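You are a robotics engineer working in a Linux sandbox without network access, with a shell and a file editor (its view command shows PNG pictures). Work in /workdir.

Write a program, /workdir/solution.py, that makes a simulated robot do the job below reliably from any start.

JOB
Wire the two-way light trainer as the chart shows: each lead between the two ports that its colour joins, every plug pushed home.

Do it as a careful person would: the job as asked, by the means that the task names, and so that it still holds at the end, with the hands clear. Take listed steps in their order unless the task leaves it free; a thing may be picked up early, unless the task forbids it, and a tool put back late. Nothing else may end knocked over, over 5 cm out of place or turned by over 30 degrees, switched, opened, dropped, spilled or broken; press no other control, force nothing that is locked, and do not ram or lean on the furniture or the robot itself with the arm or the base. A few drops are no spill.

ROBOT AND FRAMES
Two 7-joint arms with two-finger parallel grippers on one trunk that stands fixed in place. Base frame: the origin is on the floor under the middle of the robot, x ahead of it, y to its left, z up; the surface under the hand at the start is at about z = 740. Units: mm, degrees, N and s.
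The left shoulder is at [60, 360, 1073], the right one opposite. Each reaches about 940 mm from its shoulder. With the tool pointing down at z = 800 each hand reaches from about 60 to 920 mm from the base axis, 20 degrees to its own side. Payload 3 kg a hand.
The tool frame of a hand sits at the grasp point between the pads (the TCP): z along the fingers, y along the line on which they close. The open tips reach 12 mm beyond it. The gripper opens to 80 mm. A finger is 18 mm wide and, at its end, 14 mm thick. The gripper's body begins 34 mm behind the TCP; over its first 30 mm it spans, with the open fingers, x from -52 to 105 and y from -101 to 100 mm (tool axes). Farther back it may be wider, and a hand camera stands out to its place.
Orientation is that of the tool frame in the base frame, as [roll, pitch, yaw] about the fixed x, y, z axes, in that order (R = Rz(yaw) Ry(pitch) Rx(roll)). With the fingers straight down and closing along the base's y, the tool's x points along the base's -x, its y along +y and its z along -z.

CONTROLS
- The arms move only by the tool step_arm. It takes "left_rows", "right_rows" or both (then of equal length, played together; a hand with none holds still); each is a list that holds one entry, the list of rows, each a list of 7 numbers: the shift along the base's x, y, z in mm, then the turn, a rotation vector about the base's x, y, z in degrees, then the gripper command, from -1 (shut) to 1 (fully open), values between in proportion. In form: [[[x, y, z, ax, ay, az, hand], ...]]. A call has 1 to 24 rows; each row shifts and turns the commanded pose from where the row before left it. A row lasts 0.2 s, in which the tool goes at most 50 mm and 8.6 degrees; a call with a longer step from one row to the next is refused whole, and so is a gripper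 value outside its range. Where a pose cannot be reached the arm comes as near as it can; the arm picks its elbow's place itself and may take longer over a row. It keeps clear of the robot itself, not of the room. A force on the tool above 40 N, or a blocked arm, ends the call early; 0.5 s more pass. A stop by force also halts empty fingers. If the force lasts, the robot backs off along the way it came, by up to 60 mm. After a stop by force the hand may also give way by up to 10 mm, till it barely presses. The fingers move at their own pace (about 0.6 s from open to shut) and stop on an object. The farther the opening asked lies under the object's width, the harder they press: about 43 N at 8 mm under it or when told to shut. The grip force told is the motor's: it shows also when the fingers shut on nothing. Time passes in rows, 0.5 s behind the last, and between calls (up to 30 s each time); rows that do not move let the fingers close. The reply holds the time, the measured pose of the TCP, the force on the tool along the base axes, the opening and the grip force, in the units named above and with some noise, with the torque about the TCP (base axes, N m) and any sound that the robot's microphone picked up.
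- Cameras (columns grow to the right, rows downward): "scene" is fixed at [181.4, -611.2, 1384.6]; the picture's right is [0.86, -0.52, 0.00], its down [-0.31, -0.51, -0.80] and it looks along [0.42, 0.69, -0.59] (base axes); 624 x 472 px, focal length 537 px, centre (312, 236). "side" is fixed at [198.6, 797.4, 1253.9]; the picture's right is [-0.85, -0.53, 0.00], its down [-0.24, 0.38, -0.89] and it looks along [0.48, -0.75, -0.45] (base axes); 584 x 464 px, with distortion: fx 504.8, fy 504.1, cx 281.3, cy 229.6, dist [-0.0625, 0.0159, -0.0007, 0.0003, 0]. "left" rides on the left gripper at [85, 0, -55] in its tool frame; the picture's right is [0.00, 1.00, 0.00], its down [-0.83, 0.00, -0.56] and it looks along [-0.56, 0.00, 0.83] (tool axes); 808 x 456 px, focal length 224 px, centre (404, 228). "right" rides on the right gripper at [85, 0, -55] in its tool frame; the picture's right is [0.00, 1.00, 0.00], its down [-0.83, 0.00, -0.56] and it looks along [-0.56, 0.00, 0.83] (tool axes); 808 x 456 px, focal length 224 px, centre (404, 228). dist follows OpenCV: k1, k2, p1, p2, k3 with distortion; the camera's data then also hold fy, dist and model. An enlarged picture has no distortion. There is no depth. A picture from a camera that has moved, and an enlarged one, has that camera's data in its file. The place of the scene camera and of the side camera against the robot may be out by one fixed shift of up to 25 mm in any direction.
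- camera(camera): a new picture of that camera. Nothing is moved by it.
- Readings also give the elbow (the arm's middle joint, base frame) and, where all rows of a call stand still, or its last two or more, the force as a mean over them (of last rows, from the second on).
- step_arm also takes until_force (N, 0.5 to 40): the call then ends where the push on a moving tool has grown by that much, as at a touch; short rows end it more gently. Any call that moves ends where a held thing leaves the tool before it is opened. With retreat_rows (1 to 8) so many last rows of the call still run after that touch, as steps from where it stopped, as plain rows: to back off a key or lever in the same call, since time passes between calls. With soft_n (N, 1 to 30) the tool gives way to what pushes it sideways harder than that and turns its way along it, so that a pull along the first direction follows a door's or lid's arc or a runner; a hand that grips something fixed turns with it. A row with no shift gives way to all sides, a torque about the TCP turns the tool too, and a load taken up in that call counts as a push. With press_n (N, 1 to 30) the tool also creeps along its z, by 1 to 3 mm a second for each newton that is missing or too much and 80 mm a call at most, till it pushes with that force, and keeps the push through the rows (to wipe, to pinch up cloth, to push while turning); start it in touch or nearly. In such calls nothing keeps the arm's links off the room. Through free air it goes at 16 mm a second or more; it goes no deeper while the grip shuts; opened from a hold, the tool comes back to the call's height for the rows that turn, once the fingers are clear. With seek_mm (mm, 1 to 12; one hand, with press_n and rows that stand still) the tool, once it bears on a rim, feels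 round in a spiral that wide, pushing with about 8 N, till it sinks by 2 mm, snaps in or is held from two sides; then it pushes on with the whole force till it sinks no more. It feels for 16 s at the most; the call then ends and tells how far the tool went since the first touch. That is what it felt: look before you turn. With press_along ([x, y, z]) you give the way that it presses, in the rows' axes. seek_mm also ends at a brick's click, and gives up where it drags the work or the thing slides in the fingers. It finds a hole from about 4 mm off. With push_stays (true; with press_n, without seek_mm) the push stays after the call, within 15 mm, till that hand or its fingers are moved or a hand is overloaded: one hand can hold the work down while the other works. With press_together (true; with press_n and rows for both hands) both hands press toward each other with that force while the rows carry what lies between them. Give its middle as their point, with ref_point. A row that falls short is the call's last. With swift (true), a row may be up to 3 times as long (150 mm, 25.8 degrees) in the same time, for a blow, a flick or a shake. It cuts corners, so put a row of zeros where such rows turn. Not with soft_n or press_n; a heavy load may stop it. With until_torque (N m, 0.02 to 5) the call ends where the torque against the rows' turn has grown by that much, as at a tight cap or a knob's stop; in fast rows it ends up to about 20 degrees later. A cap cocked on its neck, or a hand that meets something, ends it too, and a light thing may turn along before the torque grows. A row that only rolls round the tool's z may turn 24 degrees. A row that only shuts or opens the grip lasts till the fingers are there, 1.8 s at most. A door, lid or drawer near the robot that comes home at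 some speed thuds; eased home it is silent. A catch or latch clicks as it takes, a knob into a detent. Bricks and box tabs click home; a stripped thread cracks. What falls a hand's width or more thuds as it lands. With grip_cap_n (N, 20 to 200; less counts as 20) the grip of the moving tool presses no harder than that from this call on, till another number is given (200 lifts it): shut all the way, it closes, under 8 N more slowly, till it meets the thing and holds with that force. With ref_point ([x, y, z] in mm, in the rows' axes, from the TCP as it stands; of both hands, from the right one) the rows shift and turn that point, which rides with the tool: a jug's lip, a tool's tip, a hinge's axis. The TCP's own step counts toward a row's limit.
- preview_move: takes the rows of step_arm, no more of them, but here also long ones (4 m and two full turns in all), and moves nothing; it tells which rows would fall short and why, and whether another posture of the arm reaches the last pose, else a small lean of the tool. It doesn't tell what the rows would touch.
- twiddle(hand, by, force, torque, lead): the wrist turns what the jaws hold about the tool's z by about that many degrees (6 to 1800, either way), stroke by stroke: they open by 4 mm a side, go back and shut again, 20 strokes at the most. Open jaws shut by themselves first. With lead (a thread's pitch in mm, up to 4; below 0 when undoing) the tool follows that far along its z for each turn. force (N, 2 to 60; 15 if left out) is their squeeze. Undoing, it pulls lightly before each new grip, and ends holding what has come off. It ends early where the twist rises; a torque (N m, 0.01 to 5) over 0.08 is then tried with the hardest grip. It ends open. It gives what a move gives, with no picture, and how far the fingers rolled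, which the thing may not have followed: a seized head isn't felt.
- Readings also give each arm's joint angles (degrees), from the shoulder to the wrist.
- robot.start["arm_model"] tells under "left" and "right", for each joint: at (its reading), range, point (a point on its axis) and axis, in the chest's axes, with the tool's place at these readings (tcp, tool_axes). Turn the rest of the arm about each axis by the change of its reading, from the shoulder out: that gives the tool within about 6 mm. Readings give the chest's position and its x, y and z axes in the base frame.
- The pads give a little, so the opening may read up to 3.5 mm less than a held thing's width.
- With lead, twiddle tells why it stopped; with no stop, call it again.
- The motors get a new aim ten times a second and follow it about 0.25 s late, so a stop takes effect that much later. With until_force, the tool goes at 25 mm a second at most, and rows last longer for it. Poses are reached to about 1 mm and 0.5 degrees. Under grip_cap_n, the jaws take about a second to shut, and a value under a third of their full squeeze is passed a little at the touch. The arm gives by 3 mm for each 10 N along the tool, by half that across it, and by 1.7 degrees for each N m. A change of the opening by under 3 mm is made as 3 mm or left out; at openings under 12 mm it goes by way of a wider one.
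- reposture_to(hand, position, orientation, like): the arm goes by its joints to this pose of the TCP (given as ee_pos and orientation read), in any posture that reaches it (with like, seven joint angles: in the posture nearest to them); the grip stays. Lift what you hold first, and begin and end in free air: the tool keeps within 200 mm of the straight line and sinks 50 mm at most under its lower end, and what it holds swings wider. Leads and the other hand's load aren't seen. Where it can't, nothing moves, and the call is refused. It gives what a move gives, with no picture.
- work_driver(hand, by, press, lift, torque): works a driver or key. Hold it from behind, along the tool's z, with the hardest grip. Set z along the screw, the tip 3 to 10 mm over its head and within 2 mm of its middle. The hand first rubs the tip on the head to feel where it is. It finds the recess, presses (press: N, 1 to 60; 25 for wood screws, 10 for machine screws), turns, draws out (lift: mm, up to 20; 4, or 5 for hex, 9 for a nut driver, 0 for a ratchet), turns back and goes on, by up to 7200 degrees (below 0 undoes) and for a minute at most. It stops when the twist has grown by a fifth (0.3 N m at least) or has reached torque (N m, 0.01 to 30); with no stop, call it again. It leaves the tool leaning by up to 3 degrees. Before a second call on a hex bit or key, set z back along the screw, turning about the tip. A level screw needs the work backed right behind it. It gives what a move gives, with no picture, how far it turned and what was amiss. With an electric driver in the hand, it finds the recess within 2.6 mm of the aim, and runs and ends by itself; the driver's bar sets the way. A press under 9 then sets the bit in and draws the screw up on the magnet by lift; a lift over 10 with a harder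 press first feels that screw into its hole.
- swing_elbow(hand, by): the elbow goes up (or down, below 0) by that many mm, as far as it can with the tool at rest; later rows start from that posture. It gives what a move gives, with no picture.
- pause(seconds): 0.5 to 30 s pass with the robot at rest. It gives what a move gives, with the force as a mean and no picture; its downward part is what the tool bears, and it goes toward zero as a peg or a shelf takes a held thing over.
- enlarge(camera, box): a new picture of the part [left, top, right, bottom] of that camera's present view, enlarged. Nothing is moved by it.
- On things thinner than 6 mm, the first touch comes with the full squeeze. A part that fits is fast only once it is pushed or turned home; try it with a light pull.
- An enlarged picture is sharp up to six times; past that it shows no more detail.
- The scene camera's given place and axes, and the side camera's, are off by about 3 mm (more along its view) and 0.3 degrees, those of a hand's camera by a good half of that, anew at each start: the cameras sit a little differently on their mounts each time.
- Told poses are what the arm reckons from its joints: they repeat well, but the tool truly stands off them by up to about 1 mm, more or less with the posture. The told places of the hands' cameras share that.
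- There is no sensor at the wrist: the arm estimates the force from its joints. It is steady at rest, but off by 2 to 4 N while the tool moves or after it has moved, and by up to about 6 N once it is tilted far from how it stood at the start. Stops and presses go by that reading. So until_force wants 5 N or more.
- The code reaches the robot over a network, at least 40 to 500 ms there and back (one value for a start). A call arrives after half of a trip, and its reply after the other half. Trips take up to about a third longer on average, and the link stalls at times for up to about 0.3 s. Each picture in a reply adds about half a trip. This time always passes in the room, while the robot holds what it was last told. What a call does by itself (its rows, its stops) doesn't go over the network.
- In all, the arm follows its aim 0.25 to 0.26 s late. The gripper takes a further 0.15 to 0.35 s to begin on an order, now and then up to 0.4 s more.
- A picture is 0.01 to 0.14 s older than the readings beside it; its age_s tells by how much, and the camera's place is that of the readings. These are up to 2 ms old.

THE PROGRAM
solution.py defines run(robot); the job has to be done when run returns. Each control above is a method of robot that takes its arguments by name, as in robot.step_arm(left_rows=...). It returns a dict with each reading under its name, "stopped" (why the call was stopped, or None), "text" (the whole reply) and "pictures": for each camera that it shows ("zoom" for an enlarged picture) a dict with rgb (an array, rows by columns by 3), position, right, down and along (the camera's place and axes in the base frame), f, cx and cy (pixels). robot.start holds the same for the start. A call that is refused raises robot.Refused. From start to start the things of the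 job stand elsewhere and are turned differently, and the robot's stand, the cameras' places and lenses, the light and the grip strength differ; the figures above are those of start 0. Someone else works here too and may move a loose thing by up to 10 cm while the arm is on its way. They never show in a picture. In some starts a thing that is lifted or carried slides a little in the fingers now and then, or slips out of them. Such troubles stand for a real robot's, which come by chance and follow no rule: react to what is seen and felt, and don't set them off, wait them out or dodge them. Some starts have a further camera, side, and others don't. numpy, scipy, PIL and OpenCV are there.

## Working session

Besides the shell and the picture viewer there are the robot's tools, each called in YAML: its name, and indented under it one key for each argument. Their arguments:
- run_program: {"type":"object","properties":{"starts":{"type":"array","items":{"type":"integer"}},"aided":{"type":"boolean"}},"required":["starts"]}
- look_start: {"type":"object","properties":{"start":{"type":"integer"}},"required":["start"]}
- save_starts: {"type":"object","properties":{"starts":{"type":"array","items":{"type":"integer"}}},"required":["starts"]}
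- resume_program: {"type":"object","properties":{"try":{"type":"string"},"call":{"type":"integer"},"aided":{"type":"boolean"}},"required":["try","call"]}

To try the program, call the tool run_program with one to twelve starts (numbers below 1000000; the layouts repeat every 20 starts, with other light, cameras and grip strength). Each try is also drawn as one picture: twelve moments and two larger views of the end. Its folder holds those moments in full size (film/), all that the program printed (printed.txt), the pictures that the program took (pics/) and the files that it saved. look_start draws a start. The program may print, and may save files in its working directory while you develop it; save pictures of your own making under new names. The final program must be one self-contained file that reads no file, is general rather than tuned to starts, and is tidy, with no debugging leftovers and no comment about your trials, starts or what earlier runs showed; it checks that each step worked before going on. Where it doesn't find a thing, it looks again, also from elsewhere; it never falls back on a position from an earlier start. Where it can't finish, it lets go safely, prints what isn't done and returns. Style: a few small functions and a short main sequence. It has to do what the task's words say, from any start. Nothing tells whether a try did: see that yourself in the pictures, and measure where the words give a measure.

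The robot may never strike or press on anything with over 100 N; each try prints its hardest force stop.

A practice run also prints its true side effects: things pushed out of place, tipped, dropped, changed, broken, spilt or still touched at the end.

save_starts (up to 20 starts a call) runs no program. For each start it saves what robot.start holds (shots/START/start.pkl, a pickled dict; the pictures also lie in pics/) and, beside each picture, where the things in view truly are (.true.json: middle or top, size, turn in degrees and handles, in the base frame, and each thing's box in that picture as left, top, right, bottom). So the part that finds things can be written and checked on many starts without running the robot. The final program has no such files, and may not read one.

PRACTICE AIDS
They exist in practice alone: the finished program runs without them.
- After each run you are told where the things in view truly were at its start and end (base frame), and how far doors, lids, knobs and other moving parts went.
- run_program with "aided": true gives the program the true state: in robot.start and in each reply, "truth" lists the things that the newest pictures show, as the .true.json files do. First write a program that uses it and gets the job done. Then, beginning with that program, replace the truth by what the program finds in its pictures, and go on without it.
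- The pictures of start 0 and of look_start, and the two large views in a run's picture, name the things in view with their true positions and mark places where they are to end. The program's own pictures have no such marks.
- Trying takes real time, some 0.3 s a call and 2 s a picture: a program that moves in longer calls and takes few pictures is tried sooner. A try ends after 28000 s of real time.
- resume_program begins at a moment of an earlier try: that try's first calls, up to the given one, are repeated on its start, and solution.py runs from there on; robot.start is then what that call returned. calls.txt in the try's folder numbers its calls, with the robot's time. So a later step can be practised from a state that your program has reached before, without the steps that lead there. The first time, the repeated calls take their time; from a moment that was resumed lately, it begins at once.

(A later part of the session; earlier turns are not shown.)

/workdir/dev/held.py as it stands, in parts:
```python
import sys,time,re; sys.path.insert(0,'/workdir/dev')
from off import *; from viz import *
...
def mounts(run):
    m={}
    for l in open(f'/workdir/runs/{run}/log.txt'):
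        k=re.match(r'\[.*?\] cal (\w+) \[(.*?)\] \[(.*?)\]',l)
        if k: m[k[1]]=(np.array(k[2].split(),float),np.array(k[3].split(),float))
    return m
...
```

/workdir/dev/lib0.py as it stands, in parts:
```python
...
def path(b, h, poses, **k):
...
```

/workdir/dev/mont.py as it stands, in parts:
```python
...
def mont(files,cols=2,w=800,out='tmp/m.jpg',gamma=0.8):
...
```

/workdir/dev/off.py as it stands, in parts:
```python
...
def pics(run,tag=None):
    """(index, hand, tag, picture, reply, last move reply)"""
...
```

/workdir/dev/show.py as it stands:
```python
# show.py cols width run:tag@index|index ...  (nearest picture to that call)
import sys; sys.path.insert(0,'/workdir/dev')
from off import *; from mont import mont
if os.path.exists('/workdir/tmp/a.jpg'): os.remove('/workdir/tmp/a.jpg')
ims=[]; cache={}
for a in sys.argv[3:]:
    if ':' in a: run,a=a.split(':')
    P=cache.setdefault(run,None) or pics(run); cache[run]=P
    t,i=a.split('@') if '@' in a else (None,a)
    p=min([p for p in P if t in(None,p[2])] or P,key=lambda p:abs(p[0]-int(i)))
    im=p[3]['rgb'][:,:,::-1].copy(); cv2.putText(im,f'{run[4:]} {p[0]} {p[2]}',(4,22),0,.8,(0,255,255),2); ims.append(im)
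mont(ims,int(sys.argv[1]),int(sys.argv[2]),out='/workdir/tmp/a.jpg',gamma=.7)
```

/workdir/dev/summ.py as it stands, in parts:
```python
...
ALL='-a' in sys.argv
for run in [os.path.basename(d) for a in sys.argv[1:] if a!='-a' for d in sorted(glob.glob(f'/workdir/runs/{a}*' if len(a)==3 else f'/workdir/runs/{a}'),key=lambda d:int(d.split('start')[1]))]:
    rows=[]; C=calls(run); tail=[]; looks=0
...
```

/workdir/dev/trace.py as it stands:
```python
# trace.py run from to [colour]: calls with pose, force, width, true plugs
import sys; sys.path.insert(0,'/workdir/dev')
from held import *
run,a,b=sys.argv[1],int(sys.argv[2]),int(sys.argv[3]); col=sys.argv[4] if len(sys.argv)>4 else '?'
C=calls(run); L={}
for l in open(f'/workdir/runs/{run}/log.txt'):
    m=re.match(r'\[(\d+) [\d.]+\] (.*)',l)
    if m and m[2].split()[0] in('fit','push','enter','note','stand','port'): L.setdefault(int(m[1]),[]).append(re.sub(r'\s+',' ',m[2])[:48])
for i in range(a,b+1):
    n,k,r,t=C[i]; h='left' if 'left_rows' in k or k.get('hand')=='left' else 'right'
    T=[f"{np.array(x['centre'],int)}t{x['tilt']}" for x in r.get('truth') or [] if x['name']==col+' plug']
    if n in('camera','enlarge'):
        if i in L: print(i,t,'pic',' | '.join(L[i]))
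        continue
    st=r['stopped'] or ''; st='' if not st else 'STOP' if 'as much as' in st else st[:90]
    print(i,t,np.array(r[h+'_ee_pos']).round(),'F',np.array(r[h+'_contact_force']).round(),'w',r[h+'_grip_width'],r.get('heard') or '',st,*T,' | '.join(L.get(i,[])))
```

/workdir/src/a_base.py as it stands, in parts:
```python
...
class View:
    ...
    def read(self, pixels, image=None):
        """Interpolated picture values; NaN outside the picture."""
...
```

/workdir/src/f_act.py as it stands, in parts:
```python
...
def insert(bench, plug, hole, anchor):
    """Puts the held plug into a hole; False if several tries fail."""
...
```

View /workdir/tmp/a.jpg

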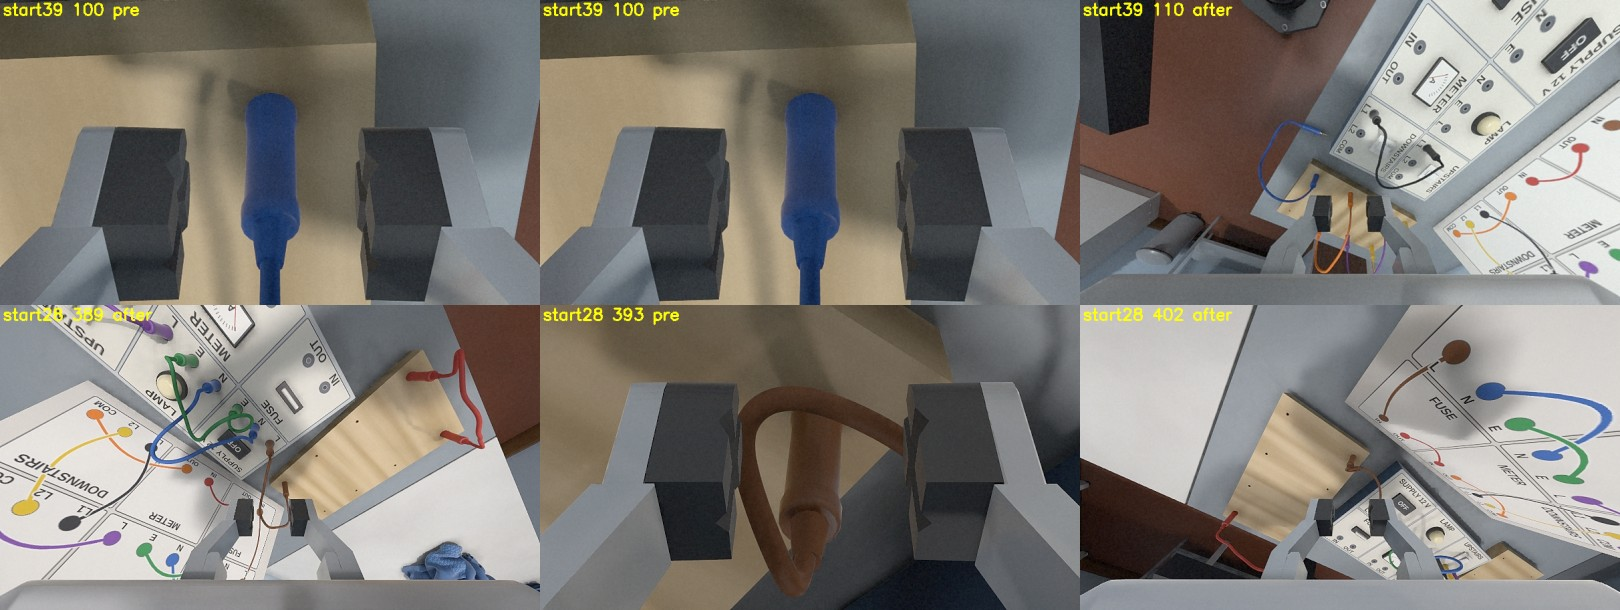

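```bash
cd /workdir && python3 dev/trace.py 025_start30 384 395 brown; python3 dev/trace.py 025_start35 218 238 | cut -c1-170; python3 dev/trace.py 025_start36 584 590; python3 dev/show.py 3 540 025_start30:seat@385 caught@390 caught@393 025_start35:218 caught@238 after@272 025_start36:first@530 seat@545 after@591
```

```text
384 push [650. 153. 809.] F [-1.  4. 23.] w 11.4 snap  [759 161 791]t0 [648 153 791]t0 
385 seat pic push 18.78 -0.40 False [-0.7 4. 22.9] True
386 release [650. 153. 809.] F [4. 1. 1.] w 24.2   [759 161 791]t0 [648 153 791]t1 
387 release [648. 153. 832.] F [ 2. -3. -2.] w 24.2   [759 161 791]t0 [648 153 791]t1 
388 release [630. 143. 836.] F [ 5. -1. -4.] w 24.0  STOP [758 161 791]t2 [647 153 791]t3 
389 release [629. 143. 838.] F [ 5. -1. -5.] w 24.0  STOP [758 161 791]t2 [647 153 791]t3 note caught [-20.7 -9.6 -3.76] [ 5.2 -0.8 -4.9]
391 caught [629. 143. 841.] F [ 7.  0. -9.] w 23.8   [758 161 791]t2 [647 153 791]t4 
392 caught [649. 153. 849.] F [ 1. -1. -8.] w 24.1   [759 161 791]t1 [648 154 792]t2 
393 caught [650. 153. 942.] F [ 4. -1. -5.] w 24.1 pop  [758 161 791]t3 [649 131 900]t24 
395 after [ 429.  430. 1060.] F [4. 1. 0.] w 24.4 thud  [732 170 792]t0 [532 233 753]t66 
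218 pre pic stand [0.4 1.6 0. ] [ 2.58 -0.86] 0.64 True
219 grasp [ 829. -282.  791.] F [ 2. -1.  0.] w 24.4   
220 grasp [ 829. -282.  792.] F [ 3. -0. -0.] w 11.0   
221 pull [ 829. -282.  823.] F [ 1.  0. -1.] w 11.0   
222 carry [ 828. -280.  872.] F [-0.  2. -6.] w 11.0  STOP note tight 0 24 [ -1.46 2.42 -31.04] [-0.4 2.1 -
223 carry [ 828. -279.  878.] F [ 0.  3. -5.] w 11.0  STOP note tight 0 24 [ -1.66 3.52 -25.44] [ 0.2 3.1 - | note back 0
224 carry [ 827. -278.  847.] F [ 2. -1. -0.] w 11.0   
226 high [ 828. -282.  828.] F [ 1.  1. -1.] w 11.0   
227 first pic fit True 3.71 [-0.51 -0.22 -0.73] 0.66 1.34 [-9.
228 first [ 833. -286.  813.] F [ 1. -0. -1.] w 11.0   
229 second pic fit True 3.96 [ 0.25 0.05 -0.07] 0.62 1.35 [-9.2
230 enter [ 833. -285.  812.] F [ 1. -0.  0.] w 11.0   
231 enter [ 832. -285.  811.] F [ 1.  0. -1.] w 11.0   
232 enter [ 832. -284.  802.] F [2. 2. 0.] w 11.0   enter 6.24 [-0.07 1.37] [1.7 2.1 0.5]
233 enter [ 831. -284.  793.] F [ 2.  3. -0.] w 11.0   
234 release [ 832. -285.  793.] F [ 1.  0. -1.] w 24.1   
235 release [ 831. -284.  841.] F [ 2. -1. -2.] w 24.1   
236 release [ 862. -310.  848.] F [ 0. -1. -2.] w 24.1   
237 release [ 862. -308.  899.] F [-1.  3. -4.] w 24.1  STOP note caught [ 30.5 -23.1 57.66] [-0.7 2.8 -4.5]
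584 enter [ 580. -183.  825.] F [ 1. -1. -0.] w 11.4   
585 enter [ 580. -182.  815.] F [-0. -3.  2.] w 11.4   enter 7.14 [-0.2 0.12] [-0.3 -3.1 2. ]
586 push [ 580. -182.  806.] F [ 2. -1.  2.] w 11.4 snap STOP 
587 seat pic push 16.18 0.00 True [ 1.5 -1.2 2. ] True
588 release [ 578. -183.  806.] F [-1. -1.  2.] w 23.9   
589 release [ 579. -182.  840.] F [ 1. -0.  0.] w 24.4 pop  
590 release [ 554. -154.  846.] F [ 6. -6. -3.] w 24.8   
```

View /workdir/tmp/a.jpg

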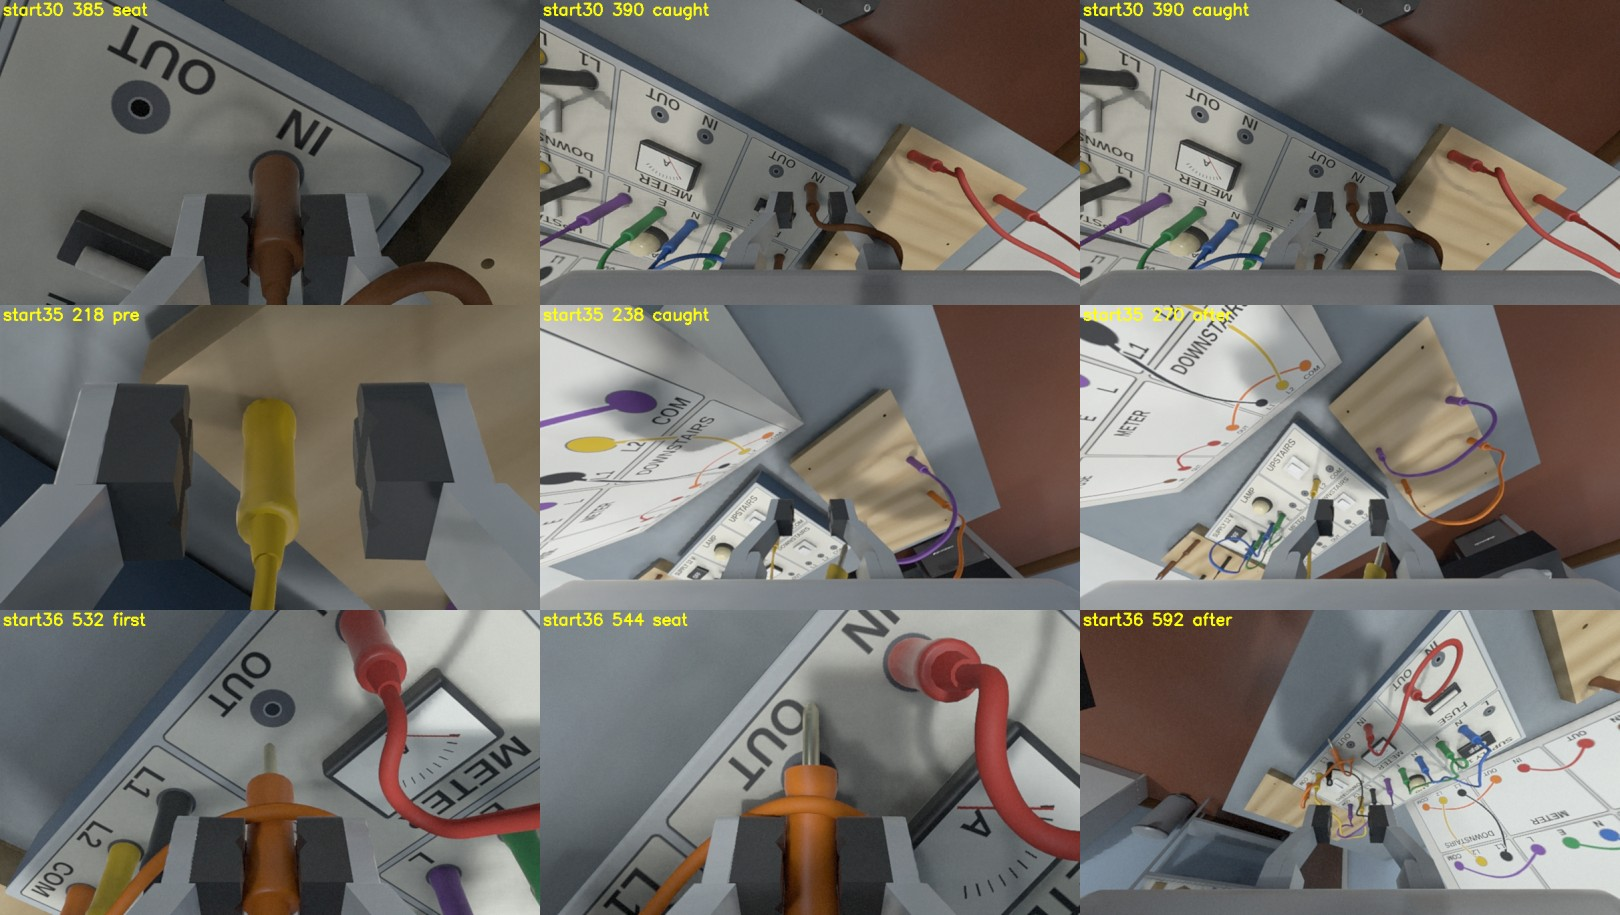

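```bash
cd /workdir
cat > dev/catches.py <<'EOF'
import sys; sys.path.insert(0,'/workdir/dev')
from held import *; from mont import mont
ims=[]
for run in [os.path.basename(d) for a in sys.argv[1:] for d in sorted(glob.glob(f'/workdir/runs/{a}*'))]:
    L=open(f'/workdir/runs/{run}/log.txt').read().splitlines(); P=None; mv=None; stop=min([int(l[1:].split()[0]) for l in L if '] audit' in l]+[9999])
    for l in L:
        if '] MOVE' in l: mv=l; n=0
        if 'note caught' in l:
            n+=1; i=int(l[1:].split()[0])
            if n>1 or i>stop: continue
            P=P or pics(run); p=[p for p in P if p[0]>i][0]; im=p[3]['rgb'][150:456,200:608,::-1].copy()
            q=re.search(r'\[([^\[]*?)\]$',mv)[1].split(); cv2.putText(im,f'{run[2]}_{run[9:]} {i} '+' '.join(x[:-1] for x in q),(2,14),0,.55,(0,255,255),2); ims.append(im)
print(len(ims)); mont(ims,4,400,out='/workdir/tmp/a.jpg',gamma=.6)
EOF
python3 dev/catches.py 025 022
```

```text
16
```

View /workdir/tmp/a.jpg

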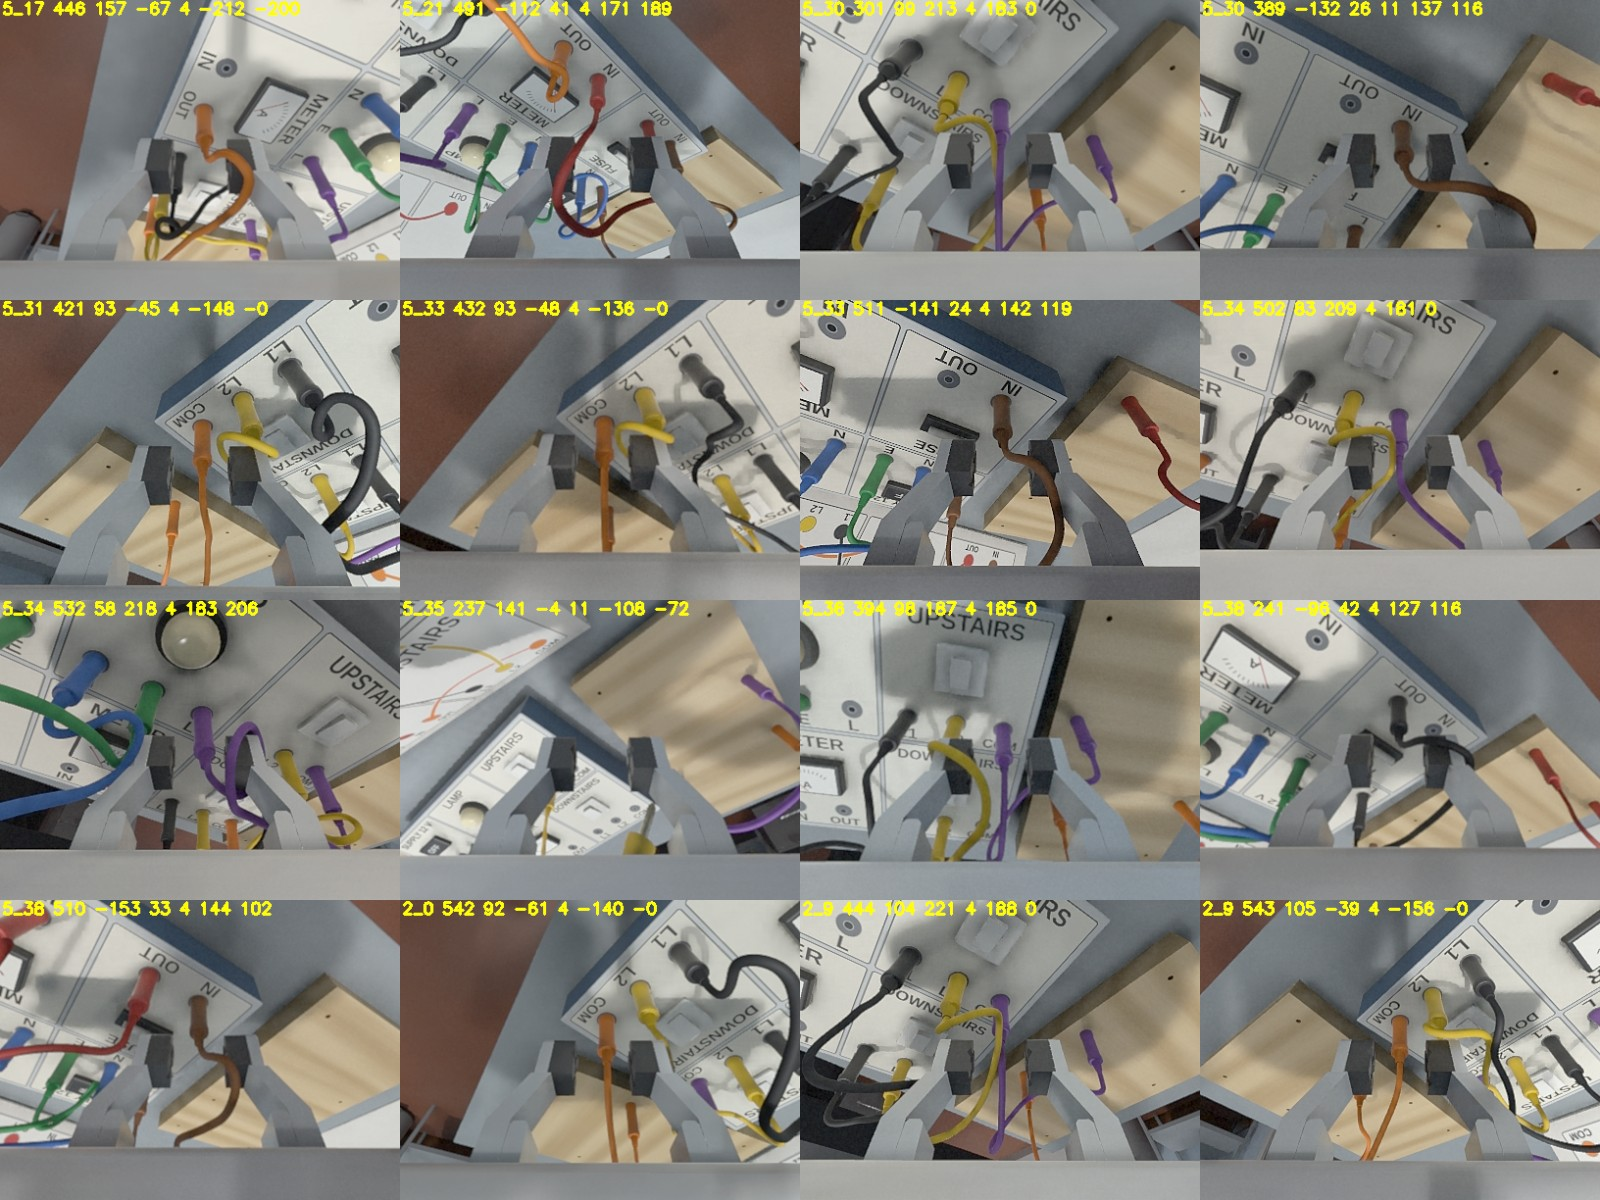

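```bash
cd /workdir && python3 dev/show.py 4 400 025_start17:after@420 pre@424 025_start30:after@367 pre@371 025_start33:after@488 pre@492 025_start38:after@219 pre@223 after@488 pre@492 025_start34:after@507 pre@511 025_start36:after@519 pre@523 025_start21:after@467 pre@471 025_start35:after@214 pre@218 025_start32:after@352 pre@358
```

```text
(no output)
```

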